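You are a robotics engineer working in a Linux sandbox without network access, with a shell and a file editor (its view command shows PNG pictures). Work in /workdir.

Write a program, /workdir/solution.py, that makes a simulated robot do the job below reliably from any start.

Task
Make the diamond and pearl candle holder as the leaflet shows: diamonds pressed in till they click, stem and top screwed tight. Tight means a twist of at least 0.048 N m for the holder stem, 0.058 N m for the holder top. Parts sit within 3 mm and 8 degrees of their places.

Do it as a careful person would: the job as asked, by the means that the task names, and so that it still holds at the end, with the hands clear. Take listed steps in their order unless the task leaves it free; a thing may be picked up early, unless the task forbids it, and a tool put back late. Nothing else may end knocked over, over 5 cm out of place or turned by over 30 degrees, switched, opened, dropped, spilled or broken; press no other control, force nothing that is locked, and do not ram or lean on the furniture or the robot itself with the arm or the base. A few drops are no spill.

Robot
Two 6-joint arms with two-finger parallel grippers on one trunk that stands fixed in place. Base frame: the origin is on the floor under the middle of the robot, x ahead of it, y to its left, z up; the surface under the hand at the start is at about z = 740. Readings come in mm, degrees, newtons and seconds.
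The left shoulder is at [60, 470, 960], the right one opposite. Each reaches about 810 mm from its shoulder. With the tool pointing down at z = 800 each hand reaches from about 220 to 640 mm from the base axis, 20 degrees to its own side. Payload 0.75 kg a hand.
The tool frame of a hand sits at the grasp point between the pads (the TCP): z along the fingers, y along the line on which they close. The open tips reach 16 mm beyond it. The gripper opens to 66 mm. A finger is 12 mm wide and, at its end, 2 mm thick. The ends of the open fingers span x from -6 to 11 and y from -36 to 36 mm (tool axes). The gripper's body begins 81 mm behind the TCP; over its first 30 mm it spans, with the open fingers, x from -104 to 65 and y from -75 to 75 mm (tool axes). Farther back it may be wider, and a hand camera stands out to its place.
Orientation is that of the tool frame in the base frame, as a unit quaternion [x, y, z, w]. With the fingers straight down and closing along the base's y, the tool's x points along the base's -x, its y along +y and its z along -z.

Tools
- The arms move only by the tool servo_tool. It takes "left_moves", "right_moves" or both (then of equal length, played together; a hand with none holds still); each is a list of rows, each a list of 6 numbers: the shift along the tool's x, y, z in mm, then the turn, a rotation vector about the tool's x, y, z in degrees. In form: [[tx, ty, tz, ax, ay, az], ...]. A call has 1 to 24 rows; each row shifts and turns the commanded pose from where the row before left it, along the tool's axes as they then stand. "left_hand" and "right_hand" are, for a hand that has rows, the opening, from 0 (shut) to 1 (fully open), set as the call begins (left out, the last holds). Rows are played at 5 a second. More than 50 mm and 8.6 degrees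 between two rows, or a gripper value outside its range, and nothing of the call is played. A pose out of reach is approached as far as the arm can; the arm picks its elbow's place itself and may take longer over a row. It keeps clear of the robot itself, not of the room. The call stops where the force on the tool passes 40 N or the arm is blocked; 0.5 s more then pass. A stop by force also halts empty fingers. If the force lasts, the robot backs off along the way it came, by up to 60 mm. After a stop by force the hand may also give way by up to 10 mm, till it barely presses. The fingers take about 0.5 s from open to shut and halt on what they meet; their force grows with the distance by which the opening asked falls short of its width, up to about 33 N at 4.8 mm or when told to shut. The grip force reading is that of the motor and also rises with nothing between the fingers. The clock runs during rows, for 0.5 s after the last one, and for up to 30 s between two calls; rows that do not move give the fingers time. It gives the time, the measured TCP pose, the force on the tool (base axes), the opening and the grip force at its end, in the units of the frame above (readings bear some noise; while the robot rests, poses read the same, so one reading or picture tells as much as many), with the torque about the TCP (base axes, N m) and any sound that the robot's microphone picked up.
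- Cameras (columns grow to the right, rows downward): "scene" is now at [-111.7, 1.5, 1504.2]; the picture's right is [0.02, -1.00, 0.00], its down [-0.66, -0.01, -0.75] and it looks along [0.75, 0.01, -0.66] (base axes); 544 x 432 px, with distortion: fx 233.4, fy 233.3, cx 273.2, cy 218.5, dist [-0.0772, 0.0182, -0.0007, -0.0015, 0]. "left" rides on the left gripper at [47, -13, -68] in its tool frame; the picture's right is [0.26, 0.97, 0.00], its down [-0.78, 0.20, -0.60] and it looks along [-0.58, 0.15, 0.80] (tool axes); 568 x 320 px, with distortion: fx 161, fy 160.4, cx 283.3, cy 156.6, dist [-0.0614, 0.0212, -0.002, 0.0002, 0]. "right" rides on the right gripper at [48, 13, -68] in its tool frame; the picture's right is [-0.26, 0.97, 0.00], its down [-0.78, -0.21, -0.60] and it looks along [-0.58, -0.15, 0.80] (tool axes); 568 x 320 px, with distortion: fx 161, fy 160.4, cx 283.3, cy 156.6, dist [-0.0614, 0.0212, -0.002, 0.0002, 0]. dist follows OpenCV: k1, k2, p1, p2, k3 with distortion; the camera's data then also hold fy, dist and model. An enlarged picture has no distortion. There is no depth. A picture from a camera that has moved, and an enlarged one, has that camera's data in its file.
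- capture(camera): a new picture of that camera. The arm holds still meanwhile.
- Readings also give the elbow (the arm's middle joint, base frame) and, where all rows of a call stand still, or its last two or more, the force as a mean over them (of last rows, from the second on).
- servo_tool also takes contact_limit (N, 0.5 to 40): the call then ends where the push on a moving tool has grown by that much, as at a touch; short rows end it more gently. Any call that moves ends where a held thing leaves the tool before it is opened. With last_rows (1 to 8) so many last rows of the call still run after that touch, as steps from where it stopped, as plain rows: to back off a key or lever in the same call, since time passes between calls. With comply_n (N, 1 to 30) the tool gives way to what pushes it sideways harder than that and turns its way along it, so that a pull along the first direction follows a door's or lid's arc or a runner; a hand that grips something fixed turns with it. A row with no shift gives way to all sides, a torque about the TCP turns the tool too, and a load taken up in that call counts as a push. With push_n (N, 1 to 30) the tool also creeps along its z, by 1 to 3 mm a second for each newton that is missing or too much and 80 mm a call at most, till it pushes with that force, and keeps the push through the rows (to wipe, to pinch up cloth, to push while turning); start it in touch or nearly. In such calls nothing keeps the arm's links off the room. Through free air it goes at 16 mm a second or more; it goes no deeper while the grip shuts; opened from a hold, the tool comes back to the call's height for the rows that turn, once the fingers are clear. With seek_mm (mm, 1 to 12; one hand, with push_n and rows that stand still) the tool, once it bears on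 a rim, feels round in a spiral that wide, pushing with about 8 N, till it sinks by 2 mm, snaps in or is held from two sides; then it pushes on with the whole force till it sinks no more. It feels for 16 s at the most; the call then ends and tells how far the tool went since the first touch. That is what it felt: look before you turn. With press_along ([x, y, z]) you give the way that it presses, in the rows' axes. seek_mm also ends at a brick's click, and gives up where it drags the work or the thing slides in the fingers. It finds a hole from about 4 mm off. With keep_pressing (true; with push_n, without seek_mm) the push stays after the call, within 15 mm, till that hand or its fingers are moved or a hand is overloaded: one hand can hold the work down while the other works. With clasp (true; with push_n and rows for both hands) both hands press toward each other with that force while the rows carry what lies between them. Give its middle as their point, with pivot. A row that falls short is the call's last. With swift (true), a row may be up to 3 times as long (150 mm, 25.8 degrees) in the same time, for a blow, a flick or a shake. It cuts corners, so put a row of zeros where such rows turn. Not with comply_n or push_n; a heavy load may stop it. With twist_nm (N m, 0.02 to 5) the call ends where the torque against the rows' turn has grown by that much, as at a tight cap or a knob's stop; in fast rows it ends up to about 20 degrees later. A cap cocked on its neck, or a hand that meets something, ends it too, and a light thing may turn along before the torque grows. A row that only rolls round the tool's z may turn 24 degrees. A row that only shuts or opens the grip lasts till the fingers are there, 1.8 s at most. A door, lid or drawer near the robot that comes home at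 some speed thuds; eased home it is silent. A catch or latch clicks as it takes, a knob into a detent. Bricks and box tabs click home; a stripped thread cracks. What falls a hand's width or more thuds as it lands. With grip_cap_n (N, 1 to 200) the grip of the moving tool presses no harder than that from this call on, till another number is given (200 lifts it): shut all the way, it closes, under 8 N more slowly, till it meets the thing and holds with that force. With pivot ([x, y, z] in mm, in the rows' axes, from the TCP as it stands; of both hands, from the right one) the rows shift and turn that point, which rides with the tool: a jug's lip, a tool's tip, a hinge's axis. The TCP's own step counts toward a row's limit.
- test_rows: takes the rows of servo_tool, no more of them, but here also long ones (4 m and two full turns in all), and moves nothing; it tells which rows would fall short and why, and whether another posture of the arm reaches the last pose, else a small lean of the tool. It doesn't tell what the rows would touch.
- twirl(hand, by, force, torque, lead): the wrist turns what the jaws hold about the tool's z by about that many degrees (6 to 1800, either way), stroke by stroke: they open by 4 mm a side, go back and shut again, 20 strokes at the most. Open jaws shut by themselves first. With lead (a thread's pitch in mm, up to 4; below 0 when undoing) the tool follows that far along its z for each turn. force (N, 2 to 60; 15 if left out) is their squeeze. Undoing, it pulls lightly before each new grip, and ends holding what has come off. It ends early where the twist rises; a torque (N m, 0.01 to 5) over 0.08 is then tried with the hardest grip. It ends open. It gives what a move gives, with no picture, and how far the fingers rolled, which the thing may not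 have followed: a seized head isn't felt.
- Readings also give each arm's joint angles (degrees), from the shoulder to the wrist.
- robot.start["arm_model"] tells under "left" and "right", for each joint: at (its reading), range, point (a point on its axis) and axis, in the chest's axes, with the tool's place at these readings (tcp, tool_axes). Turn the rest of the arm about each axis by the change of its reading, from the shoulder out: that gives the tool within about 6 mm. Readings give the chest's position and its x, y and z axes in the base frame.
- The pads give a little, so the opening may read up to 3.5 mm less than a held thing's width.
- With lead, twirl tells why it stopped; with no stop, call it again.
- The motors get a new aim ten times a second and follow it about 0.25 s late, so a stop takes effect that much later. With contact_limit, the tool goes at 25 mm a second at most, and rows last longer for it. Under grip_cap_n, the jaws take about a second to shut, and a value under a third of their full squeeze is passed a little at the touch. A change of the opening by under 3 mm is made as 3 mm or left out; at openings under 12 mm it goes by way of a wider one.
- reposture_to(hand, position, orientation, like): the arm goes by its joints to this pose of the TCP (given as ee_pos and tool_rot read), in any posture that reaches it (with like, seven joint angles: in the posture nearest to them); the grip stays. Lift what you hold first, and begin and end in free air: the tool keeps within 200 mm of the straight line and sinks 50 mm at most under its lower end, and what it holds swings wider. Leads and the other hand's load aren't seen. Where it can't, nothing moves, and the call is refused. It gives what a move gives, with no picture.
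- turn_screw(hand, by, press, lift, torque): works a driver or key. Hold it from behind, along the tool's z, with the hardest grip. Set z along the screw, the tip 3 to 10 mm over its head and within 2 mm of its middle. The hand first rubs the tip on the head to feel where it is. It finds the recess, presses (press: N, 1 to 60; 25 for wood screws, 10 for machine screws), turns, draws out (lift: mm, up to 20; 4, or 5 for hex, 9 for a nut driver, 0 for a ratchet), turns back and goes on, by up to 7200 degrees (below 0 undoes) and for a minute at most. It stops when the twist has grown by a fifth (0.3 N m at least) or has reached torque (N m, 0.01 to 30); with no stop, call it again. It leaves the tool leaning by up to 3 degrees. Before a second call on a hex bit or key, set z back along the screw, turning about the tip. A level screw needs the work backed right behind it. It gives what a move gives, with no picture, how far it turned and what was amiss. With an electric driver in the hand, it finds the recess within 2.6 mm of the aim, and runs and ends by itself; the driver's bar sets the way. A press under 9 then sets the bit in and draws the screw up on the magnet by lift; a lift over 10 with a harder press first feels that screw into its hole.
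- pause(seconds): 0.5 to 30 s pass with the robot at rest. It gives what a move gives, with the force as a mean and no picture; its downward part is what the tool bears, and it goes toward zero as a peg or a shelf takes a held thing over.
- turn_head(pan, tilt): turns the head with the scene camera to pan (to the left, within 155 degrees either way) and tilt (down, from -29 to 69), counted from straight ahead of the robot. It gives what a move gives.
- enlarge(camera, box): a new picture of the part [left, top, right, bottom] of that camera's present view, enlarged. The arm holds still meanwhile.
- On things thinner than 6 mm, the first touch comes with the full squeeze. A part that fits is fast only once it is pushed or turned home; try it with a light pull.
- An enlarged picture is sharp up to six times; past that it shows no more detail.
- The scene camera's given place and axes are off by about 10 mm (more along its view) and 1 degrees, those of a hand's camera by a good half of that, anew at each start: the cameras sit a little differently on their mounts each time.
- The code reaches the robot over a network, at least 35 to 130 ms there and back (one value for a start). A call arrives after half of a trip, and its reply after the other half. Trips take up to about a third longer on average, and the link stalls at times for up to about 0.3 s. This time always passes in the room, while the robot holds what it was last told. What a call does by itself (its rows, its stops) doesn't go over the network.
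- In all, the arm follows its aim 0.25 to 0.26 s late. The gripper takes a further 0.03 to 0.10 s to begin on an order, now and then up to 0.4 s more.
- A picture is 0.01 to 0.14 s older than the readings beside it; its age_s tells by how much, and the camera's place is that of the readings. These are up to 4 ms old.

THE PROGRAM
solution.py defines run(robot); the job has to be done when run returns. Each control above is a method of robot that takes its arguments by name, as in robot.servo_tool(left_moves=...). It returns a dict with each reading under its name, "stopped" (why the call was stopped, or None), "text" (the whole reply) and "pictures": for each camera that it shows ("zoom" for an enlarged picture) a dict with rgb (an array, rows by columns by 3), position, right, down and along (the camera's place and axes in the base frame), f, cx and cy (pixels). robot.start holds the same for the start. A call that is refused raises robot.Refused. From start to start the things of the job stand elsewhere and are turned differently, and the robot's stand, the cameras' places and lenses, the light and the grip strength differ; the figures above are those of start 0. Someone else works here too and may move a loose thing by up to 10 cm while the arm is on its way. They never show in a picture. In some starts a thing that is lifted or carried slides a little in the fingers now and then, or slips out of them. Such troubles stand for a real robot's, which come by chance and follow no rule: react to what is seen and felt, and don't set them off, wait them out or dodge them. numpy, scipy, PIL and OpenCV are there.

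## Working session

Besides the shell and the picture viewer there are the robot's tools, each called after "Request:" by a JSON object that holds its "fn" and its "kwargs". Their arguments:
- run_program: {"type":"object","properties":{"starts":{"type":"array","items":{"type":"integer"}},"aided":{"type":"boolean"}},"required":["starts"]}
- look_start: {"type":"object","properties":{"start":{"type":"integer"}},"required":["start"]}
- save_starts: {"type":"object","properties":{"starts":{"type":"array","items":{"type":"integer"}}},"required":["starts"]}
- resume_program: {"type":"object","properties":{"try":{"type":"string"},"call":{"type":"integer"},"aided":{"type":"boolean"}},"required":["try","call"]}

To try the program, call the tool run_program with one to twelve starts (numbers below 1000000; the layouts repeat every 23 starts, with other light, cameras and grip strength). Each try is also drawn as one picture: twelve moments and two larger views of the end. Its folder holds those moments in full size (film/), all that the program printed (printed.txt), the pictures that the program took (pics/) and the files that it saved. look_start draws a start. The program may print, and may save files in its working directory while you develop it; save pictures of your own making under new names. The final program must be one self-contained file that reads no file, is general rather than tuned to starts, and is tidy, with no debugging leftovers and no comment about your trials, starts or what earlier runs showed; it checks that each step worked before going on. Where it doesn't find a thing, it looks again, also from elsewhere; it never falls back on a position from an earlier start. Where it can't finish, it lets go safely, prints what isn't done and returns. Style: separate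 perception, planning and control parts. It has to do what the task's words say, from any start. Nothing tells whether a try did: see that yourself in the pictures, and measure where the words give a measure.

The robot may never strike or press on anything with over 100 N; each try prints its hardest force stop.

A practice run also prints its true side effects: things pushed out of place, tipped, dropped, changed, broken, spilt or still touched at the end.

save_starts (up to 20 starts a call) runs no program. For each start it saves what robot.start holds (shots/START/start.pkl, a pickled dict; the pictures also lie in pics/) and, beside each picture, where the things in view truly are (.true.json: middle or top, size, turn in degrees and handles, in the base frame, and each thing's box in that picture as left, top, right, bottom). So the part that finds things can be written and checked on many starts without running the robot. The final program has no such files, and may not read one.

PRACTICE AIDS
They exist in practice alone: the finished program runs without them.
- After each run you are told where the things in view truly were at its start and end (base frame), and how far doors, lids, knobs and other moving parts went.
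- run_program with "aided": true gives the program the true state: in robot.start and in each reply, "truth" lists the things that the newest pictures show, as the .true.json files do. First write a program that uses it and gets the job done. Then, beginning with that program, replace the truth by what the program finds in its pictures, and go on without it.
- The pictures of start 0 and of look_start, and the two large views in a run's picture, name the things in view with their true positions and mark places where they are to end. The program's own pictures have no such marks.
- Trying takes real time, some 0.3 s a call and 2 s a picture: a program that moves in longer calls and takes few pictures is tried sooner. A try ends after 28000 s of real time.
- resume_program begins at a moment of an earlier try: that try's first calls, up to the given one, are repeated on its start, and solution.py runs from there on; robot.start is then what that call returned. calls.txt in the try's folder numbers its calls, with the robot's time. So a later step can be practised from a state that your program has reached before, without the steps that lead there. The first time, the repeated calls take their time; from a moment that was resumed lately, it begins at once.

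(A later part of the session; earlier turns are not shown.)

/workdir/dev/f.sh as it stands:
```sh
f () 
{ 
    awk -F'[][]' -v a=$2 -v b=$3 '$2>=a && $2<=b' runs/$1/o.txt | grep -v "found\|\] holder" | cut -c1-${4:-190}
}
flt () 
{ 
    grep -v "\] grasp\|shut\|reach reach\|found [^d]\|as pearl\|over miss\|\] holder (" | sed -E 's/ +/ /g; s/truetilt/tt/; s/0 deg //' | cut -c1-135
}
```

```bash
cd /workdir; cat src/70_handling.py src/90_job.py
```

```text
# ======================================================================================
# Control: taking, putting down and mounting
# ======================================================================================


class Worker:
    """Handles the parts, and checks after each move that it did what it was meant to."""

    def __init__(self, rig):
        self.rig, self.link, self.scene = rig, rig.link, rig.scene
        self.probing = 0.0  # the direction in which to try next when a part bears on a rim

    def inspect(self, part):
        """Measures a roughly placed part from close by; tells whether it is there."""
        sure, support = SURE if part.kind is DIAMOND else 1.2 * SURE, 0.0
        for _ in range(2):
            views = self.rig.look_at(part.outline(20), self.scene.solids([part], 0))
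            fit = measure_part(views, part, self.scene)
            trace_fit("inspect " + part.kind.name, fit, part, views)
            if fit.support > max(support, SURE / 2):
                support, part.T = fit.support, fit.T
                part.kind = recognise(views, part)
            if not SURE / 2 < support < sure + 0.12:
                break
        return support > sure

    def inspect_holder(self, arm, slope, avoid=()):
        """Measures the holder from close by, at that angle from the vertical; returns the direction of view."""
        outline = np.vstack([part.outline() for part in self.scene.holder()])
        direction = self.rig.face(self.rig.use(arm), outline, slope, 80, avoid)
        self.measure_holder(arm, 180 if self.scene.displaced else 15)
        return direction

    def measure_holder(self, arm, turn=3.0):
        """Looks where the holder stands now, stepping aside if need be; it may have turned by so much."""
        scene, start, shifts, fits = self.scene, arm.pose, [], []
        while len(shifts) < 2 and not any(fit.support > 1.05 * SURE for fit in fits):
            if (shift := plan_sighting(arm, start, scene, shifts)) is None:
                break
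            shifts.append(shift)
            if shift.any():
                check(arm.move(shifted(start, shift), 14), "looking at the holder")
            view = arm.zoom(np.vstack([part.outline(9) for part in scene.holder()]))
            screens, parts = [arm.held.moved(view.hand)] if arm.held else [], scene.fittings()
            fits.append(measure_holder(view, scene.foot.T, parts, screens, 15, turn))
            if parts and fits[-1].support < SURE:  # the latest part may not be where it was put
                screens.append(parts.pop().moved(scene.foot.T))
                fits.append(measure_holder(view, scene.foot.T, parts, screens, 15, turn))
            trace_fit("  holder" + (f" aside {shift}" if shift.any() else ""), fits[-1], scene.foot, [view])
            if shift.any():
                check(arm.move(start, 14), "looking at the holder")
        fit = max(fits, key=lambda fit: fit.support)
        if fit.support < 0.85 * SURE:
            raise Trouble("the holder is no longer where it was")
        scene.foot.T, scene.displaced = fit.T, False

    def examine(self, arm, T):
        """Looks how the part lies between the fingers, on the way to the tool pose T."""
        self.rig.go(self.rig.use(arm), plan_showing(arm, T, self.scene))
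        held = arm.held
        view = arm.zoom(transform(arm.pose, held.outline(8)))
        fit = measure_held(view, held)
        trace_fit("  held", fit, held, [view], view.hand)
        if not arm.holds() or fit.support < 0.7 * SURE:
            raise Trouble(f"the {held.kind.name} is not seen between the fingers")
        arm.held = upright_in_hand(Part(held.kind, fit.T))

    def reach(self, arm, T, doing, back=Z, tolerance=3.5):
        """Comes straight onto a pose; goes back if something is in the way."""
        start = arm.pose
        reply = arm.aim(T, FINGERTIPS, 2.0, unit(back), 3)
        miss = arm.miss(T, FINGERTIPS)
        trace("  reach", doing, miss, reply["stopped"])
        if reply["stopped"] or np.linalg.norm(miss) > tolerance:
            arm.move(start)
            raise Trouble(f"{doing}: {reply['stopped'] or 'something is in the way'}")

    def shut(self, arm, squeeze, least, most):
        """Closes the fingers and tells whether they hold something of about the expected width."""
        arm.set_gap(0, 5 if squeeze > 40 else 8, grip_cap_n=squeeze)
        trace("  shut", arm.gap)
        return least - 3.5 < arm.gap < most + 3.5

    def grip(self, arm, grasp, T):
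        """Comes onto the tool pose T and shuts the fingers there."""
        kind = grasp.held.kind
        self.scene.misses.append(T)
        self.reach(arm, T, f"reaching for the {kind.name}", grasp.back)
        if not self.shut(arm, kind.squeeze, kind.width, max(kind.width, grasp.gap - 6)):
            arm.set_gap(grasp.gap, 3)
            arm.move(shifted(arm.pose, grasp.back))
            raise Trouble(f"the fingers missed the {kind.name}")
        self.scene.misses.pop()

    def let_go(self, arm, kind, rise):
        arm.set_gap(release_gap(kind, arm.gap), 3)
        arm.held = None
        arm.rise(rise)

    def approach(self, arm, grasp):
        self.rig.go(self.rig.use(arm), posture(arm.kinematics, shifted(grasp.tool, grasp.back), BARELY), grasp.gap)

    def pick(self, arm, part, grasp):
        """Takes a part after a last look at it, and lifts it."""
        self.approach(arm, grasp)
        view = arm.zoom(part.outline(7))
        fit = confirm_part(view, part)
        trace_fit("  confirm", fit, part, [view])
        if fit.support < 0.7 * SURE:
            raise Trouble(f"the {part.kind.name} is no longer where it was")
        shift = fit.T[:3, 3] - part.position
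        part.T = shifted(part.T, shift)
        self.grip(arm, grasp, shifted(grasp.tool, shift))
        arm.held = settled(upright_in_hand(part.moved(inverse(arm.pose))))
        self.scene.loose = [other for other in self.scene.loose if other is not part]
        lift = grasp.back
        if math.dist(part.position[:2], self.scene.foot.position[:2]) < 15:
            lift = Z * (max(other.outline()[:, 2].max() for other in self.scene.holder()) - part.lowest() + HOVER)
        check(arm.move(shifted(arm.pose, lift), 6.0), f"lifting the {part.kind.name}")

    def tow(self):
        """Slides the foot, which is too heavy for the fingers to lift, to where both hands reach it."""
        foot, arms = self.scene.foot, self.rig.arms_for(self.scene.foot.position)
        self.inspect_holder(arms[0], 20)
        for arm in arms:
            places = plan_slide(arm, self.scene)
            _, grasp = plan_tow(arm, places, self.scene)
            trace("tow", arm.side, _)
            if grasp is not None:
                break
        else:
            raise Trouble("there is no way to take hold of the foot")
        planned = foot.T
        self.approach(arm, grasp)
        self.measure_holder(arm)
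        self.grip(arm, grasp, foot.T @ inverse(planned) @ grasp.tool)
        start = arm.pose
        reply = arm.follow(arm.solve(sliding_poses(arm, start, foot.position, places)))
        trace("  towed", reply["stopped"], arm.gap, reply[arm.side + "_force"])
        foot.T = flattened(arm.pose @ inverse(start) @ foot.T)
        arm.ease()
        self.let_go(arm, grasp.held.kind, 35)
        check(reply, "sliding the foot")
        self.measure_holder(arm, 27)

    def set_down(self, arm):
        """Leaves the held part on the table, as near to upright as the hand can put it, and returns it."""
        kind, spots, solids = arm.held.kind, free_spots(arm, self.scene), self.scene.solids()
        T = plan_rest(arm, arm.held, spots, solids)[1]
        T = plan_release(arm, spots, solids) if T is None else T
        if T is None:
            raise Trouble(f"there is no way to put the {kind.name} down")
        self.rig.go(self.rig.use(arm), posture(arm.kinematics, shifted(T, Z * 35), BARELY))
        self.reach(arm, T, f"putting the {kind.name} down", tolerance=14.0)
        part = arm.held.moved(arm.pose)
        self.let_go(arm, kind, 35)
        self.scene.loose.append(part)
        return part

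    def insert(self, arm, seat, T):
        """Lowers the held part onto its seat and lets it go there."""
        kind, travel = seat.kind, seat.entry - seat.proud
        self.rig.go(self.rig.use(arm), posture(arm.kinematics, shifted(T, Z * (travel + HOVER)), BARELY))
        self.measure_holder(arm)
        T = upright_over(T, arm.held, self.scene.place(seat) + Z * seat.proud)
        clicks, enough, most = self.link.clicks, min(0.55 * travel, 3.5), math.inf
        if kind in THREADS:  # it sinks in so little that the rim's height has to be felt first
            rim = self.enter(arm, shifted(T, 6.5 * unit(T[:3, 1] * [1, 1, 0])), travel)
            T, most = shifted(T, -Z * np.clip(rim, -4, 4)), travel + 2.2
            arm.rise(9)
        for aside in (0, 1.7, 2.1):
            self.probing += 137.5
            goal = shifted(T, heading(self.probing) * aside)
            if (depth := self.enter(arm, goal, travel)) > enough:
                break
            arm.rise(9)
        if not enough < depth < most:
            arm.rise(HOVER)
            raise Trouble(f"the {kind.name} does not go into its place")
        if kind is DIAMOND:
            self.click(arm, arm.held.position, clicks)
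        elif kind in THREADS:
            arm.press(3, arm.held.position, 2)
        else:
            arm.move(goal, 5.0)
        trace_truth("  down", arm, goal)
        arm.ease()
        self.scene.occupy(seat)
        self.let_go(arm, kind, travel + HOVER)

    def enter(self, arm, T, travel):
        """Takes the held part the first millimetres of its way to T; tells how far it got past the rim."""
        held = arm.held
        end = held.position - held.axis * held.kind.height(0)
        check(arm.aim(shifted(T, Z * (travel + 2.5)), end, 0.8), f"bringing the {held.kind.name} to its place")
        trace_truth("  over", arm, shifted(T, Z * (travel + 2.5)), end)
        reply = arm.move(shifted(T, Z * (travel - (2.2 if held.kind in THREADS else 6.5))), 4.6)
        trace_truth("  in", arm, shifted(T, Z * travel), end)
        chamfered = held.kind in THREADS or held.kind is DIAMOND and 1.0 < travel - arm.miss(T, end)[2] < 4.5
        if chamfered and not reply["stopped"]:
            reply = arm.press(8, held.position, 3)
            trace_truth("  funnel", arm, shifted(T, Z * travel), end)
        return -math.inf if reply["stopped"] else travel - arm.miss(T, end)[2]

    def click(self, arm, point, clicks):
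        """Leans on a diamond with a point of the tool, harder and harder, until more than so many have clicked."""
        start = arm.pose
        for more, rows in ((15, 5), (6, 3), (6, 3), (6, 3)):
            if self.link.clicks > clicks or arm.miss(start, point)[2] < -5:
                break
            reply = arm.press(more, point, rows, 3)
            trace("  press", more, reply[arm.side + "_force"], arm.miss(start, point), self.link.clicks)
            if reply["stopped"]:
                break

    def press_home(self, arm, seat):
        """Presses on a diamond that stands in its socket with the fingers' ends."""
        _, T = plan_press(arm, self.scene.place(seat) + Z * CROWN, self.scene.solids())
        if T is None:
            raise Trouble("a diamond is out of reach")
        self.rig.go(arm, posture(arm.kinematics, shifted(T, Z * 22), BARELY), STRADDLE)
        self.measure_holder(arm)
        T[:3, 3] = self.scene.place(seat) + Z * CROWN - T[:3, :3] @ FINGERTIPS
        clicks = self.link.clicks
        self.reach(arm, T, "reaching for a diamond")
        self.click(arm, FINGERTIPS, clicks)
        arm.rise(25)

    def height_on_holder(self, arm, seat, most):
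        """Looks, if need be from several sides, for a part up to so far above its seat; its height or None."""
        directions = []
        for slope in (50, 35, 55):
            directions.append(self.inspect_holder(arm, slope, directions))
            parts = self.scene.holder()
            expected = parts.pop(1 + list(self.scene.mounted).index(seat))
            view = arm.zoom(expected.outline(8))
            fit = confirm_part(view, expected, parts, (0.6, 0.6, 3.0))
            trace_fit("  sits", fit, expected, [view])
            height = fit.T[2, 3] - self.scene.place(seat)[2]
            if fit.support > 1.1 * SURE and fit.count > 60 and -2.5 < height < most:
                return height
        return None

    def screw(self, arm, seat):
        """Turns a part that stands on its thread, stroke by stroke, until it has run home, and tightens it."""
        kind, thread, scene, stops = seat.kind, THREADS[seat.kind], self.scene, 0
        clear = Z * (kind.height(180) - thread.running[2] + TIP + 12)

        def running_pose():
            return wound_back(arm, scene.place(seat) + Z * max(scene.mounted[seat], 0), thread.running)

        self.rig.go(arm, posture(arm.kinematics, shifted(running_pose(), clear), BARELY), thread.gap)
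        try:
            for _ in range(9):
                proud = scene.mounted[seat]
                if stops > 1 or stops and proud < 0.5 or kind is STEM and proud < -0.3:
                    if self.tighten(arm, seat):
                        return
                    stops, scene.mounted[seat] = 0, max(proud, 0.5)
                else:
                    self.measure_holder(arm)
                    self.grip_thread(arm, kind, running_pose(), kind.width)
                    stopped = self.twist(arm, seat, thread.running, STROKE, 7.5, SEATED) == math.inf
                    stops = stops + 1 if stopped else 0
                arm.set_gap(thread.gap, 3)
                check(arm.rise(running_pose()[2, 3] + 14 - arm.pose[2, 3]), f"leaving the {kind.name}")
                self.rig.swing(arm, posture(arm.kinematics, shifted(running_pose(), Z * 14), BARELY))
            raise Trouble(f"the {kind.name} does not get tight")
        finally:
            arm.set_gap(thread.gap, 3)
            arm.rise(max(shifted(running_pose(), clear)[2, 3] - arm.pose[2, 3], 10))

    def tighten(self, arm, seat):
        """Turns on a part that has run home until the wrist feels a firm twist; tells whether it is tight."""
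        kind, thread, scene = seat.kind, THREADS[seat.kind], self.scene
        if kind is STEM:
            check(arm.move(shifted(between_diamonds(arm, scene, seat), Z * 24)), "reaching for the stem's collar")
        self.measure_holder(arm)
        T = between_diamonds(arm, scene, seat) if kind is STEM else wound_back(arm, scene.place(seat), thread.running)
        self.grip_thread(arm, kind, T, thread.width)
        if self.twist(arm, seat, thread.tightening, 90, 2.5, thread.snug) < TIGHT:
            return False
        felt = 0.0
        for _ in range(5):
            felt = max(felt, self.twist(arm, seat, thread.tightening, 7, 2.5, 2 * FIRM))
            if felt >= FIRM:
                break
        return felt >= TIGHT

    def grip_thread(self, arm, kind, T, width):
        self.reach(arm, T, f"reaching for the {kind.name}", tolerance=4.0)
        if not self.shut(arm, THREADS[kind].squeeze, width, width):
            raise Trouble(f"the fingers missed the {kind.name}")

    def twist(self, arm, seat, grip, angle, step, limit):
        """One stroke with a gripped part. Returns the twist felt at its end, infinite if the limit has ended it."""
        arm.press(THREADS[seat.kind].push, grip, 2, 1)
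        reply, stroke = arm.turn_about(grip, angle, step, twist_nm=limit)
        self.scene.mounted[seat] -= PITCH * stroke / 360
        trace_turn(f"  stroke {stroke:.0f} {self.scene.mounted[seat]:.2f}", arm, reply)
        arm.ease()
        self.scene.foot.T[:2, 3] = transform(arm.pose, grip)[:2]
        return math.inf if "torque" in (reply["stopped"] or "") else reply[arm.side + "_wrist_torque"][2]

# ======================================================================================
# The job
# ======================================================================================

ATTEMPTS = 14  # for each step of the leaflet
FAILURES = (Trouble, ArithmeticError, LookupError, ValueError, cv2.error)  # also of a fit that has nothing to go by


class Job:
    """Works through the leaflet's steps, and starts a step afresh when something goes wrong in it."""

    def __init__(self, robot):
        self.rig, self.failures = Rig(robot), (*FAILURES, robot.Refused)
        self.worker, self.scene, self.link = Worker(self.rig), self.rig.scene, self.rig.link
        self.fast = set()  # the seats whose parts are checked and fast; diamonds are counted by their clicks instead
        self.unheard = 0  # diamonds that were pressed again and again without a click
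        self.attempts = self.wants = 0  # in this step: how often it was begun, and a part was sought in vain
        self.missing = False  # a part has gone missing that may have fallen into its seat

    def run(self):
        fewest = len(SEATS)
        while self.to_do() and self.attempts < ATTEMPTS:
            trace_step(self)
            self.attempts += 1
            try:
                self.mount(self.to_do()[0])
            except self.failures as trouble:
                print("Trying again:", trouble)
                trace_trouble(trouble)
                self.clear_hands(keep=self.attempts % 2 == 1)
            if len(self.to_do()) < fewest:
                fewest, self.attempts, self.wants = len(self.to_do()), 0, 0
        self.clear_hands()
        undone = ["a diamond's click"] * self.unheard + [kind.name for kind in self.to_do()]
        print("Not done: " + ", ".join(undone) if undone else "The candle holder is made.")

    def to_do(self):
        """The kinds of the parts that are not yet fast, in the leaflet's order."""
        diamonds = min(self.link.clicks + self.unheard, len(self.scene.taken_seats(DIAMOND)))
        return [seat.kind for seat in SEATS[diamonds:] if seat not in self.fast]

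    def unsure(self, kind):
        """The taken seats of some kind whose parts are not known to be fast, the latest first."""
        seats = [seat for seat in reversed(self.scene.taken_seats(kind)) if seat not in self.fast]
        return [] if kind is DIAMOND and self.link.clicks + self.unheard >= len(seats) else seats

    def clear_hands(self, keep=False):
        """Gets both hands out of the way, and empty unless they may keep a part that is needed next."""
        needed = [kind for kind in self.to_do()[:1] if keep and not self.unsure(kind)]
        for arm in self.rig.arms:
            self.link.known.clear()
            try:
                if arm.held:
                    self.link.call("pause", seconds=1.5)
                if arm.held and not arm.holds():
                    arm.held, self.missing = None, math.dist(arm.pose[:2, 3], self.scene.foot.position[:2]) < 60
                elif arm.held and arm.held.kind not in needed:
                    self.worker.set_down(arm)
                self.rig.park(arm)
            except self.failures as trouble:
                print("While clearing the hands:", trouble)
                trace_trouble(trouble)

    def mount(self, kind):
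        """One step of the leaflet."""
        self.find_holder()
        missing, self.missing = self.missing, False
        if missing and kind is not DIAMOND and not self.unsure(kind):
            self.scene.occupy(self.scene.free_seats(kind)[0])
        if not self.unsure(kind):
            self.put_in(kind)
        for seat in self.unsure(kind):
            if self.unsure(kind):
                self.fasten(self.rig.use(self.arm_for(seat)), seat)
        if self.unsure(kind):
            if self.attempts < ATTEMPTS / 2:
                raise Trouble("a diamond has not clicked")
            self.unheard += 1

    def find_holder(self):
        """Looks over the table, and brings the holder to where it can be worked on."""
        if not self.scene.stands:
            self.rig.calibrate()
        self.rig.survey()
        if not workable(self.scene.foot.position, self.rig.arms[0].kinematics.shoulder):
            self.clear_hands()
            self.worker.tow()
        elif self.scene.displaced:
            self.worker.inspect_holder(min(self.rig.arms, key=Arm.holds), 20)

    def fasten(self, arm, seat):
        """Checks a part that has been put in, and presses or screws it home."""
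        self.check_place(arm, seat)
        if seat.kind is DIAMOND:
            self.worker.press_home(arm, seat)
            return
        if seat.kind in THREADS:
            self.worker.screw(arm, seat)
            self.scene.mounted[seat] = 0.0
            if self.worker.height_on_holder(arm, seat, 2.0) is None:
                self.scene.occupy(seat)
                raise Trouble(f"the {seat.kind.name} is not fully screwed down")
        self.fast.add(seat)

    def check_place(self, arm, seat):
        """Makes sure that a part is on its seat."""
        mounted, loose_fit = self.scene.mounted, seat.kind in THREADS or seat.kind is DIAMOND
        height = self.worker.height_on_holder(arm, seat, 2.8 + seat.proud * loose_fit)
        if height is None:
            del mounted[seat]
            raise Trouble(f"the {seat.kind.name} is not in its place")
        if seat.kind in THREADS and abs(height - mounted[seat]) > 2.0:
            mounted[seat] = float(np.clip(height, 0, seat.proud))

    def arm_for(self, seat):
        """Of the arms that reach a seat well, the one that is nearer to it now."""
        place = self.scene.place(seat)
        return min(self.rig.arms, key=lambda arm: np.linalg.norm(arm.pose[:3, 3] - place)
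                   + 30 * max(np.linalg.norm((place - arm.kinematics.shoulder)[:2]) - 570, 0))

    def take(self, part, planners=(plan_grasp, plan_any_grasp)):
        """Picks up a part with the arm that does so best, and returns that arm; None if neither can."""
        for plan in planners:
            for arm in self.rig.arms_for(part.position):
                _, grasp = plan(arm, part, self.scene)
                trace("grasp", plan.__name__, arm.side, round(_, 1), grasp and np.r_[angle_between(grasp.tool[:3, 2], -Z), angle_between(grasp.held.axis, -Z), grasp.held.position, grasp.gap].round())
                if grasp is not None:
                    self.worker.pick(arm, part, grasp)
                    return arm
        return None

    def fetch(self, kind):
        """Picks up a loose part of some kind, wherever one can be had, and returns the arm that holds it."""
        scene, rig = self.scene, self.rig
        surveyed = sorted((part for part in scene.loose if part.kind is kind), key=lambda part: part.position[0])
        sources = [surveyed, rig.search.candidates(kind, 3, LEAST_SHARE / 4)]
        sources.insert(0 if self.attempts > 1 and kind.ball else 2, rig.search_holder(kind))
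        for source in sources + [rig.sweep(kind)] * (self.wants % 4 == 2):
            awkward = []
            for part in source:
                if not self.worker.inspect(part):
                    scene.loose = [other for other in scene.loose if other is not part]
                    scene.dismissed.append(part)
                elif part.kind is kind:
                    if arm := self.take(part, (plan_grasp,)):
                        return arm
                    awkward.append(part)
            for part in awkward:
                if arm := self.take(part):
                    return arm
        scene.dismissed, scene.misses, self.wants = [], [], self.wants + 1
        self.missing = self.wants % 4 == 2
        raise Trouble(f"no {kind.name} is to be had")

    def way_in(self, arm):
        """The seat and tool pose for the part in a hand; None if it has to be taken differently first."""
        seats = self.scene.free_seats(arm.held.kind)[:None if arm.held.kind is DIAMOND else 1]
        return plan_mount(arm, arm.held, seats, self.scene)[1] if mountable(arm.held) else None

    def put_in(self, kind):
        """Brings a part to its seat, turning it upright on the table first if need be."""
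        arm = next(filter(Arm.holds, self.rig.arms), None) or self.fetch(kind)
        for _ in range(5):
            way = self.way_in(arm)
            self.worker.examine(arm, arm.pose if way is None else way[1])
            if way := self.way_in(arm):
                self.worker.insert(arm, *way)
                return
            part = self.worker.set_down(arm)
            arm = self.worker.inspect(part) and self.take(part)
            if not arm:
                break
        raise Trouble(f"the {kind.name} could not be turned upright")


def run(robot):
    Job(robot).run()
```

```bash
cd /workdir; . dev/f.sh; echo 51; f 043_start51 610 680 | flt; echo 58; f 043_start58 665 720 | flt; echo 60;  f 043_start60 640 690 | flt
```

```text
51
[611] in miss [-0.4 -0.9 -6.8] F [2.8, 3.1, 3.5] gap 22.2 
[612] down miss [0.4 0.1 1.6] F [0.9, 2.9, 3.3] gap 22.2 
[618] holder sup 0.56 n 941 at [352.2 22.8 738. ] tilt 0 moved [-0.2 -0.4 0.1] 1 deg err [-0.7 4.8 -2. ] tt 0 yawerr 0
[619] sits sup 0.84 n 133 at [352.8 22.8 818.4] tilt 1 moved [ 0.5 -0.5 0.4] 1 deg err [-0.2 4.8 -1.6] tt 1
[619] === STEP 11 holder top t 1145 cpu 196 wall 1440
[633] inspect holder top sup 0.66 n 1408 at [570.3 -97.6 774.6] tilt 0 moved [-0.5 1.5 -1.3] 1 deg err [ 1.3 6.4 -1.4] tt 0
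[635] confirm sup 0.69 n 658 at [570.1 -97.6 774.7] tilt 0 moved [-0.2 -0. 0.1] err [ 1.1 6.4 -1.3] tt 0
[642] TROUBLE reaching for the holder top: something is in the way 
[658] inspect holder top sup 0.68 n 1408 at [570.2 -97.5 774.2] tilt 0 moved [-0.5 1.6 -1.6] 1 deg err [ 1.2 6.5 -1.8] tt 0
[660] confirm sup 0.70 n 704 at [569.6 -97.4 774.7] tilt 0 moved [-0.6 0.1 0.5] err [ 0.6 6.6 -1.3] tt 0
[666] held sup 0.54 n 579 at [282.9 81. 807.1] tilt 1 moved [-0.8 0.2 0.3] 1 deg err [-1.1 5. -1.9] tt 0
[668] holder sup 0.48 n 624 at [352.1 22.9 737.6] tilt 0 moved [-1.9 1.5 -2.4] err [-0.8 5. -2.4] tt 0 yawerr 0
[671] in miss [1.1 0.7 0.2] F [1.1, 2.3, 8.7] gap 44.9 
[672] funnel miss [ 0.3 0.7 -1.2] F [-1.8, -2.9, 11.8] gap 44.4 
58
[668] holder sup 0.68 n 1031 at [347. 3.1 740.3] tilt 0 moved [-0.1 -0.4 0. ] err [ 0.1 -1.9 0.3] tt 0 yawerr 0
[674] stroke 310 0.47 [347. 3. 874.2] F [-1.1, -2.3, 10.6] Mz 0.01 gap 44.4 foot [347.0, 5.0, 749.0] yaw -165 t0 stem [347.0, 5.0, 794.
[680] holder sup 0.67 n 1034 at [347.7 2.9 740.4] tilt 0 moved [ 0.6 -0.1 0. ] err [ 0.7 -2.1 0.4] tt 0 yawerr 0
[686] stroke 137 -0.00 [346.4 1.7 872.7] F [-7.5, -12.6, -3.9] Mz 0.0 gap 44.4 stopped in row 20 (right hand): the torque grew by the a
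[691] holder sup 0.68 n 1042 at [346.7 2.1 740.4] tilt 0 moved [ 0.4 0.5 -0. ] err [ 0.7 -1.9 0.4] tt 0 yawerr 0
[696] TROUBLE reaching for the holder top: something is in the way 
[712] holder sup 0.53 n 1485 at [347.4 4.7 740.4] tilt 0 moved [-2.2 1.8 0.4] err [1.3 0.7 0.4] tt 0 yawerr -0
[713] sits sup 0.57 n 655 at [346.6 4.8 855.3] tilt 0 moved [0.1 0. 0.9] 1 deg err [0.6 0.8 1.3] tt 0
[715] holder sup 0.72 n 1040 at [347.4 4.7 739.3] tilt 0 moved [ 0. -0. -1.2] err [ 1.4 0.7 -0.7] tt 0 yawerr 0
60
[643] holder sup 0.57 n 933 at [334.5 -4.9 739.9] tilt 0 moved [-0.3 0.7 1. ] err [-1.5 3.1 -0.1] tt 0 yawerr 0
[644] sits sup 0.93 n 135 at [333.8 -4.1 820.4] tilt 1 moved [-0.4 0.7 0.5] 1 deg err [-1.2 2.9 0.4] tt 0
[644] === STEP 11 holder top t 1150 cpu 210 wall 1493
[658] inspect holder top sup 0.80 n 1408 at [576. -16.2 763.1] tilt 0 moved [ 0.9 -0.4 -0.5] 1 deg err [-1. 2.8 -0.9] tt 0
[662] confirm sup 0.80 n 658 at [576.2 -16.2 762.5] tilt 0 moved [ 0.2 0. -0.6] 1 deg err [-0.8 2.8 -1.5] tt 0
[665] TROUBLE reaching for the holder top: something is in the way 
[682] inspect holder top sup 0.79 n 1408 at [576. -16. 763.5] tilt 0 moved [ 0.7 -0.2 -0. ] err [-1. 3. -0.5] tt 0
[684] confirm sup 0.74 n 658 at [575.9 -16. 762.7] tilt 0 moved [-0.1 0.1 -0.8] err [-1.1 3. -1.3] tt 0
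[690] held sup 0.70 n 559 at [ 330.6 -129.3 810.1] tilt 0 moved [ 0.4 -0.1 -0.2] err [-1.4 2.7 -0.9] tt 1
```

```bash
cd /workdir; . dev/f.sh; echo 60; f 043_start60 395 460 | flt; echo 62; f 043_start62 400 530 | flt; grep "  reach reaching for the holder top" runs/04[123]*/o.txt | sed -E 's/ +/ /g' | awk -F'top' '{print $2}' | tr -d '[]' | awk '{n=sqrt($1*$1+$2*$2+$3*$3); if(n>2.5) print n, $0}' | sort -n | tail -20
```

```text
60
[395] confirm sup 0.82 n 307 at [571.3 274.6 792.6] tilt 0 moved [0. 0.3 0.1] err [-3.7 4.6 -0.4] tt 0
[401] held sup 0.72 n 207 at [324. 120. 818.7] tilt 0 moved [-0.2 0.4 0.4] err [-3. 3. 0.7] tt 0
[403] holder sup 0.60 n 550 at [333. -3.5 740. ] tilt 1 moved [-0.8 0.5 0. ] 1 deg err [-2. 2.4 0. ] tt 0 yawerr 0
[408] in miss [ 0.6 -2.2 0.4] F [1.8, -4.3, 10.4] gap 6.7 
[409] funnel miss [ 0.2 -3.5 0.3] F [2.5, -2.7, 15.1] gap 6.7 
[416] in miss [-0.4 0.6 0. ] F [0.5, -1.7, 6.8] gap 6.7 
[417] funnel miss [-0.6 -0.7 -0.5] F [0.0, -2.2, 13.4] gap 6.7 
[420] in miss [ 0.7 -0.4 -0.2] F [0.9, -2.7, 8.6] gap 6.7 
[421] funnel miss [ 0.7 -1.4 -0.2] F [-4.2, 6.4, 12.2] gap 6.7 
[426] in miss [ 0.7 -0.6 -0.2] F [2.0, -2.3, 8.9] gap 6.7 
[427] funnel miss [ 1. -0.8 -0.4] F [-3.8, 5.8, 12.4] gap 6.7 
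[429] TROUBLE the holder stem does not go into its place 
[445] held sup 0.66 n 204 at [355.5 155.1 818.4] tilt 5 moved [-1.9 -0. 0.1] 5 deg err [-2.5 3.1 -0.6] tt 5
[447] holder sup 0.66 n 519 at [332.8 -4. 740.8] tilt 1 moved [-1. 0.1 0.8] 1 deg err [-2.1 2.1 0.8] tt 0 yawerr 0
[450] in miss [-0.5 0.7 -0.8] F [-1.5, 3.9, 3.5] gap 6.7 
[451] funnel miss [ 0.5 -0.8 -0.9] F [-4.6, 8.9, 13.1] gap 6.7 
[456] in miss [ 0.7 -0.2 -2.3] F [-3.4, 6.2, 2.0] gap 6.7 
[457] funnel miss [-0.7 -0.4 -3.9] F [-5.7, 8.5, 9.4] gap 6.7 
[458] down miss [-0.6 -0.8 0.1] F [-1.0, 0.7, 13.7] gap 6.7 
62
[404] held sup 0.78 n 118 at [343.5 138.5 820.1] tilt 2 moved [0.8 1. 0.4] 2 deg err [-4.5 1.5 0.1] tt 1
[406] holder sup 0.79 n 313 at [348.6 -14.3 738.2] tilt 0 moved [-1.2 1.3 -1.8] err [-3.4 1.6 -1.8] tt 0 yawerr 1
[415] in miss [ 0.3 -0.8 2.5] F [-7.0, 8.2, 8.2] gap 6.6 
[416] funnel miss [ 0.9 -2.4 2.5] F [-5.6, 7.1, 13.3] gap 6.8 
[423] in miss [ 0.9 -0.7 -0.1] F [1.6, 0.0, 7.2] gap 6.6 
[424] funnel miss [ 0.3 -2.3 -0.3] F [1.8, -2.5, 12.4] gap 6.6 
[427] in miss [ 0.4 -1.6 -0.2] F [1.1, -0.9, 7.6] gap 6.6 
[428] funnel miss [ 0.1 -1.9 -0.3] F [-4.2, 3.7, 12.1] gap 6.6 
[433] in miss [ 0.6 0.1 -0.3] F [-5.0, 5.9, 4.2] gap 6.6 
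[434] funnel miss [ 2. -1.5 -0.3] F [-0.7, 0.4, 11.9] gap 6.6 
[436] TROUBLE the holder stem does not go into its place 
[451] held sup 0.68 n 180 at [339.2 141.6 818.8] tilt 3 moved [-0.3 2.5 -0.2] 2 deg err [-6.8 -0.4 1.8] tt 4
[453] holder sup 0.79 n 286 at [348.8 -14.2 738.1] tilt 0 moved [-1.1 1.4 -1.9] err [-3.2 1.8 -1.9] tt 0 yawerr 1
[455] in miss [ 0.6 -1.9 1.7] F [0.1, 2.6, 7.6] gap 6.6 
[456] funnel miss [ 3.3 0.7 -2.5] F [3.9, -1.9, 10.6] gap 7.0 
[465] in miss [ 0.9 -1. 0.9] F [-0.1, 1.2, 5.4] gap 6.8 
[466] funnel miss [ 2.6 -1. -0.3] F [-0.6, 2.7, 10.3] gap 7.0 
[471] in miss [ 1.2 -1.5 0.7] F [0.8, -0.3, 6.3] gap 6.8 
[472] funnel miss [ 2.9 -1.1 -0.3] F [0.1, -1.0, 10.3] gap 7.0 
[479] in miss [ 1.9 -0.9 0.4] F [-5.3, 7.6, 5.4] gap 7.0 
[480] funnel miss [ 3. -1.2 -0.5] F [-0.7, 1.6, 10.2] gap 7.0 
[482] TROUBLE the holder stem does not go into its place 
[491] reach putting the holder stem down [ 6.04 -4.67 12.52] None
[492] TROUBLE putting the holder stem down: something is in the way 
[508] reach putting the holder stem down [-1.11 0.22 1.92] None
[515] holder sup 0.58 n 646 at [393.9 221.1 738.9] tilt 1 moved [ 1. 0.9 -1.1] 1 deg err [-3.2 1.3 -1.1] tt 0 yawerr 0
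[515] tow left -7.290215401405865
[517] holder sup 0.60 n 579 at [393.7 222. 739.5] tilt 1 moved [-0.2 0.8 0.5] 1 deg err [-3.4 2. -0.5] tt 0 yawerr 1
[522] towed None 19.7 [-6.3, 15.7, 1.3]
[526] holder sup 0.62 n 562 at [343.6 4.1 738.1] tilt 1 moved [ 4. -1.2 -1.9] 1 deg err [-2.6 2.1 -2. ] tt 0 yawerr 0
2.56314  -0.91 -1.46 -1.9  None
2.68466   0.28 0.01 -2.67 None
2.71354  0.27 1.02 2.5  None
2.72798  0.15 0.63 2.65 None
2.77766   0.43 -0.59 -2.68 None
2.95522  -0.47 0.32 -2.9  None
3.08086  -0.5 -1.16 -2.81 None
3.13345   0.3 -0.74 -3.03 None
3.33924  -0.84 -1.32 -2.95 None
3.3674  -1.45 -1. -2.87 None
3.90656  -1.12 -1.52 -3.42 None
3.96128  -0.01 0.1 -3.96 None
3.99085   0.72 -1.61 3.58 None
4.01961  -1.24 -1.26 -3.61 None
4.08654   0.25 -1.78 -3.67 None
4.75238   3.01 -3.65 -0.45 None
5.58254  -0.24 -0.44 -5.56 None
```

```bash
cd /workdir; . dev/f.sh; f 043_start62 375 570 | sed -E 's/ +/ /g' | cut -c1-170; ls runs/043_start62/fits | awk -F_ '$1>=400 && $1<=530'; sed -n '475,512p' runs/043_start62/calls.txt | cut -c1-200
```

```text
[375] over miss [0.2 0.1 0.2] F [-0.5, -1.2, 2.7] gap 20.6 
[376] in miss [-0.8 -0.2 -6.5] F [-3.2, 8.3, 4.2] gap 20.6 
[377] press 15 [-1.6, -1.0, 19.8] [ 0.38 -0.64 -0.64] 5
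[378] press 6 [-2.2, 2.4, 25.5] [ 0.19 -0.73 -1.33] 6
[378] down miss [-0.6 -1. -1.1] F [-2.2, 2.4, 25.5] gap 20.6 
[381] === STEP 7 holder stem t 736 cpu 162 wall 914
[396] inspect holder stem sup 0.85 n 615 at [622.9 121.8 792.5] tilt 0 moved [-0.4 -0.8 0.6] 1 deg err [-3.1 1.8 -0.5] truetilt 0
[396] grasp plan_grasp left 34.2 [30. 30. -9. -0. 29. 21.]
[398] confirm sup 0.93 n 287 at [622.3 121.9 792.7] tilt 0 moved [-0.6 0.2 0.1] 0 deg err [-3.7 1.9 -0.3] truetilt 0
[400] reach reaching for the holder stem [ 0.73 -0.2 1.32] None
[401] shut 6.6
[404] held sup 0.78 n 118 at [343.5 138.5 820.1] tilt 2 moved [0.8 1. 0.4] 2 deg err [-4.5 1.5 0.1] truetilt 1
[406] holder sup 0.79 n 313 at [348.6 -14.3 738.2] tilt 0 moved [-1.2 1.3 -1.8] 0 deg err [-3.4 1.6 -1.8] truetilt 0 yawerr 1
[414] over miss [-0.1 0.2 -0.2] F [0.4, -1.8, 3.8] gap 6.6 
[415] in miss [ 0.3 -0.8 2.5] F [-7.0, 8.2, 8.2] gap 6.6 
[416] funnel miss [ 0.9 -2.4 2.5] F [-5.6, 7.1, 13.3] gap 6.8 
[422] over miss [0.6 0.3 0.6] F [2.2, -1.1, 3.1] gap 6.6 
[423] in miss [ 0.9 -0.7 -0.1] F [1.6, 0.0, 7.2] gap 6.6 
[424] funnel miss [ 0.3 -2.3 -0.3] F [1.8, -2.5, 12.4] gap 6.6 
[426] over miss [-0.5 -0.3 -0.4] F [-7.4, 7.8, 1.5] gap 6.6 
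[427] in miss [ 0.4 -1.6 -0.2] F [1.1, -0.9, 7.6] gap 6.6 
[428] funnel miss [ 0.1 -1.9 -0.3] F [-4.2, 3.7, 12.1] gap 6.6 
[432] over miss [-0.2 0.2 -0.7] F [-1.1, 0.5, 2.6] gap 6.6 
[433] in miss [ 0.6 0.1 -0.3] F [-5.0, 5.9, 4.2] gap 6.6 
[434] funnel miss [ 2. -1.5 -0.3] F [-0.7, 0.4, 11.9] gap 6.6 
[436] TROUBLE the holder stem does not go into its place 
[451] held sup 0.68 n 180 at [339.2 141.6 818.8] tilt 3 moved [-0.3 2.5 -0.2] 2 deg err [-6.8 -0.4 1.8] truetilt 4
[453] holder sup 0.79 n 286 at [348.8 -14.2 738.1] tilt 0 moved [-1.1 1.4 -1.9] 0 deg err [-3.2 1.8 -1.9] truetilt 0 yawerr 1
[454] over miss [0.2 0.1 0.1] F [1.1, -1.1, 3.8] gap 6.6 
[455] in miss [ 0.6 -1.9 1.7] F [0.1, 2.6, 7.6] gap 6.6 
[456] funnel miss [ 3.3 0.7 -2.5] F [3.9, -1.9, 10.6] gap 7.0 
[464] over miss [ 0.8 1.2 -0.9] F [7.6, -8.7, -4.1] gap 6.8 
[465] in miss [ 0.9 -1. 0.9] F [-0.1, 1.2, 5.4] gap 6.8 
[466] funnel miss [ 2.6 -1. -0.3] F [-0.6, 2.7, 10.3] gap 7.0 
[470] over miss [ 0. 0. -0.8] F [-5.2, 6.4, 2.5] gap 6.8 
[471] in miss [ 1.2 -1.5 0.7] F [0.8, -0.3, 6.3] gap 6.8 
[472] funnel miss [ 2.9 -1.1 -0.3] F [0.1, -1.0, 10.3] gap 7.0 
[478] over miss [-0.5 0.1 -0.7] F [3.2, -4.4, -5.3] gap 6.6 
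[479] in miss [ 1.9 -0.9 0.4] F [-5.3, 7.6, 5.4] gap 7.0 
[480] funnel miss [ 3. -1.2 -0.5] F [-0.7, 1.6, 10.2] gap 7.0 
[482] TROUBLE the holder stem does not go into its place 
[491] reach putting the holder stem down [ 6.04 -4.67 12.52] None
[492] TROUBLE putting the holder stem down: something is in the way 
[508] reach putting the holder stem down [-1.11 0.22 1.92] None
[515] holder sup 0.58 n 646 at [393.9 221.1 738.9] tilt 1 moved [ 1. 0.9 -1.1] 1 deg err [-3.2 1.3 -1.1] truetilt 0 yawerr 0
[515] tow left -7.290215401405865
[517] holder sup 0.60 n 579 at [393.7 222. 739.5] tilt 1 moved [-0.2 0.8 0.5] 1 deg err [-3.4 2. -0.5] truetilt 0 yawerr 1
[519] reach reaching for the diamond [0.57 0.42 0.14] None
[520] shut 19.9
[522] towed None 19.7 [-6.3, 15.7, 1.3]
[526] holder sup 0.62 n 562 at [343.6 4.1 738.1] tilt 1 moved [ 4. -1.2 -1.9] 1 deg err [-2.6 2.1 -2. ] truetilt 0 yawerr 0
[531] inspect holder stem sup 0.88 n 615 at [447. 376.2 784.5] tilt 1 moved [-1.9 -4. -2. ] 16 deg err [-3. 1.2 -0.5] truetilt 0
[531] grasp plan_grasp left 8.0 [ 0. 1. 4. 0. 32. 21.]
[533] confirm sup 0.84 n 307 at [447.1 376.2 784.7] tilt 0 moved [0.1 0.1 0.2] 1 deg err [-2.9 1.2 -0.3] truetilt 0
[535] reach reaching for the holder stem [ 0.08 0.71 -0.16] None
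[536] shut 6.5
[539] held sup 0.73 n 217 at [351.3 153.4 819. ] tilt 1 moved [0.1 0.2 0.2] 0 deg err [-3.7 1.4 -1. ] truetilt 1
[541] holder sup 0.73 n 517 at [343.5 3.4 738.1] tilt 1 moved [-0.1 -0.7 0. ] 2 deg err [-2.4 1.4 -1.9] truetilt 0 yawerr 0
[544] over miss [-0. 0.6 -0.3] F [0.1, 1.2, 2.0] gap 6.5 
[545] in miss [ 0.1 0.5 -0.8] F [-1.5, 1.5, 7.1] gap 6.5 
[546] funnel miss [ 1.5 -0.6 -1.2] F [-3.1, 7.6, 11.4] gap 6.5 
[548] over miss [ 0.5 -0.1 -1.3] F [9.5, -13.9, -3.2] gap 6.5 
[549] in miss [-1.2 0.5 -3.6] F [-5.5, 7.2, 2.2] gap 6.6 
[550] funnel miss [-1. 0.1 -3.8] F [2.9, -5.6, 13.9] gap 6.6 
[551] down miss [-0.8 0. 0.2] F [0.3, -0.5, 15.7] gap 6.6 
[557] holder sup 0.62 n 914 at [343.4 4.3 738.4] tilt 0 moved [-0.1 1. 0.4] 1 deg err [-2.6 1.3 -1.6] truetilt 0 yawerr 1
[558] sits sup 0.69 n 308 at [342.8 3.5 796.3] tilt 1 moved [-0.7 -0.4 -0.2] 1 deg err [-3.2 1.5 -1.7] truetilt 0
[561] holder sup 0.67 n 858 at [343.2 4.5 737.6] tilt 1 moved [-0.2 0.1 -0.9] 0 deg err [-2.9 1.4 -2.4] truetilt 0 yawerr 1
[563] reach reaching for the holder stem [0.05 0.16 0.64] None
[564] shut 6.5
[568] stroke 309 2.73 [340. 5.9 814.6] F [0.6, 0.6, 17.0] Mz 0.06 gap 6.5 foot [346.0, 2.0, 749.0] yaw -67 t0 stem [346.0, 2.0, 797.0] yaw 161 t0
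0404_held.jpg
0406_holder.jpg
0448_map.jpg
0451_held.jpg
0453_holder.jpg
0503_map.jpg
0515_holder.jpg
0517_holder.jpg
0526_holder.jpg
475 864.4 s servo_tool
476 865.6 s servo_tool
477 866.8 s servo_tool
478 867.8 s servo_tool
479 869.0 s servo_tool
480 870.5 s servo_tool
481 871.7 s servo_tool
482 872.9 s servo_tool
483 875.0 s pause
484 876.0 s reposture_to
485 880.1 s servo_tool
486 881.7 s servo_tool
487 883.5 s servo_tool
488 884.9 s servo_tool
489 886.5 s servo_tool
490 887.7 s servo_tool
491 889.3 s servo_tool
492 890.7 s servo_tool
493 891.5 s reposture_to
494 894.1 s servo_tool
495 894.2 s capture
496 894.2 s enlarge
497 894.3 s enlarge
498 894.4 s enlarge
499 894.5 s enlarge
500 894.6 s enlarge
501 894.7 s enlarge
502 894.8 s enlarge
503 894.9 s enlarge
504 902.9 s pause
505 903.8 s reposture_to
506 906.0 s servo_tool
507 907.5 s servo_tool
508 908.7 s servo_tool
509 910.1 s servo_tool
510 911.9 s servo_tool
511 914.1 s servo_tool
512 915.3 s servo_tool
```

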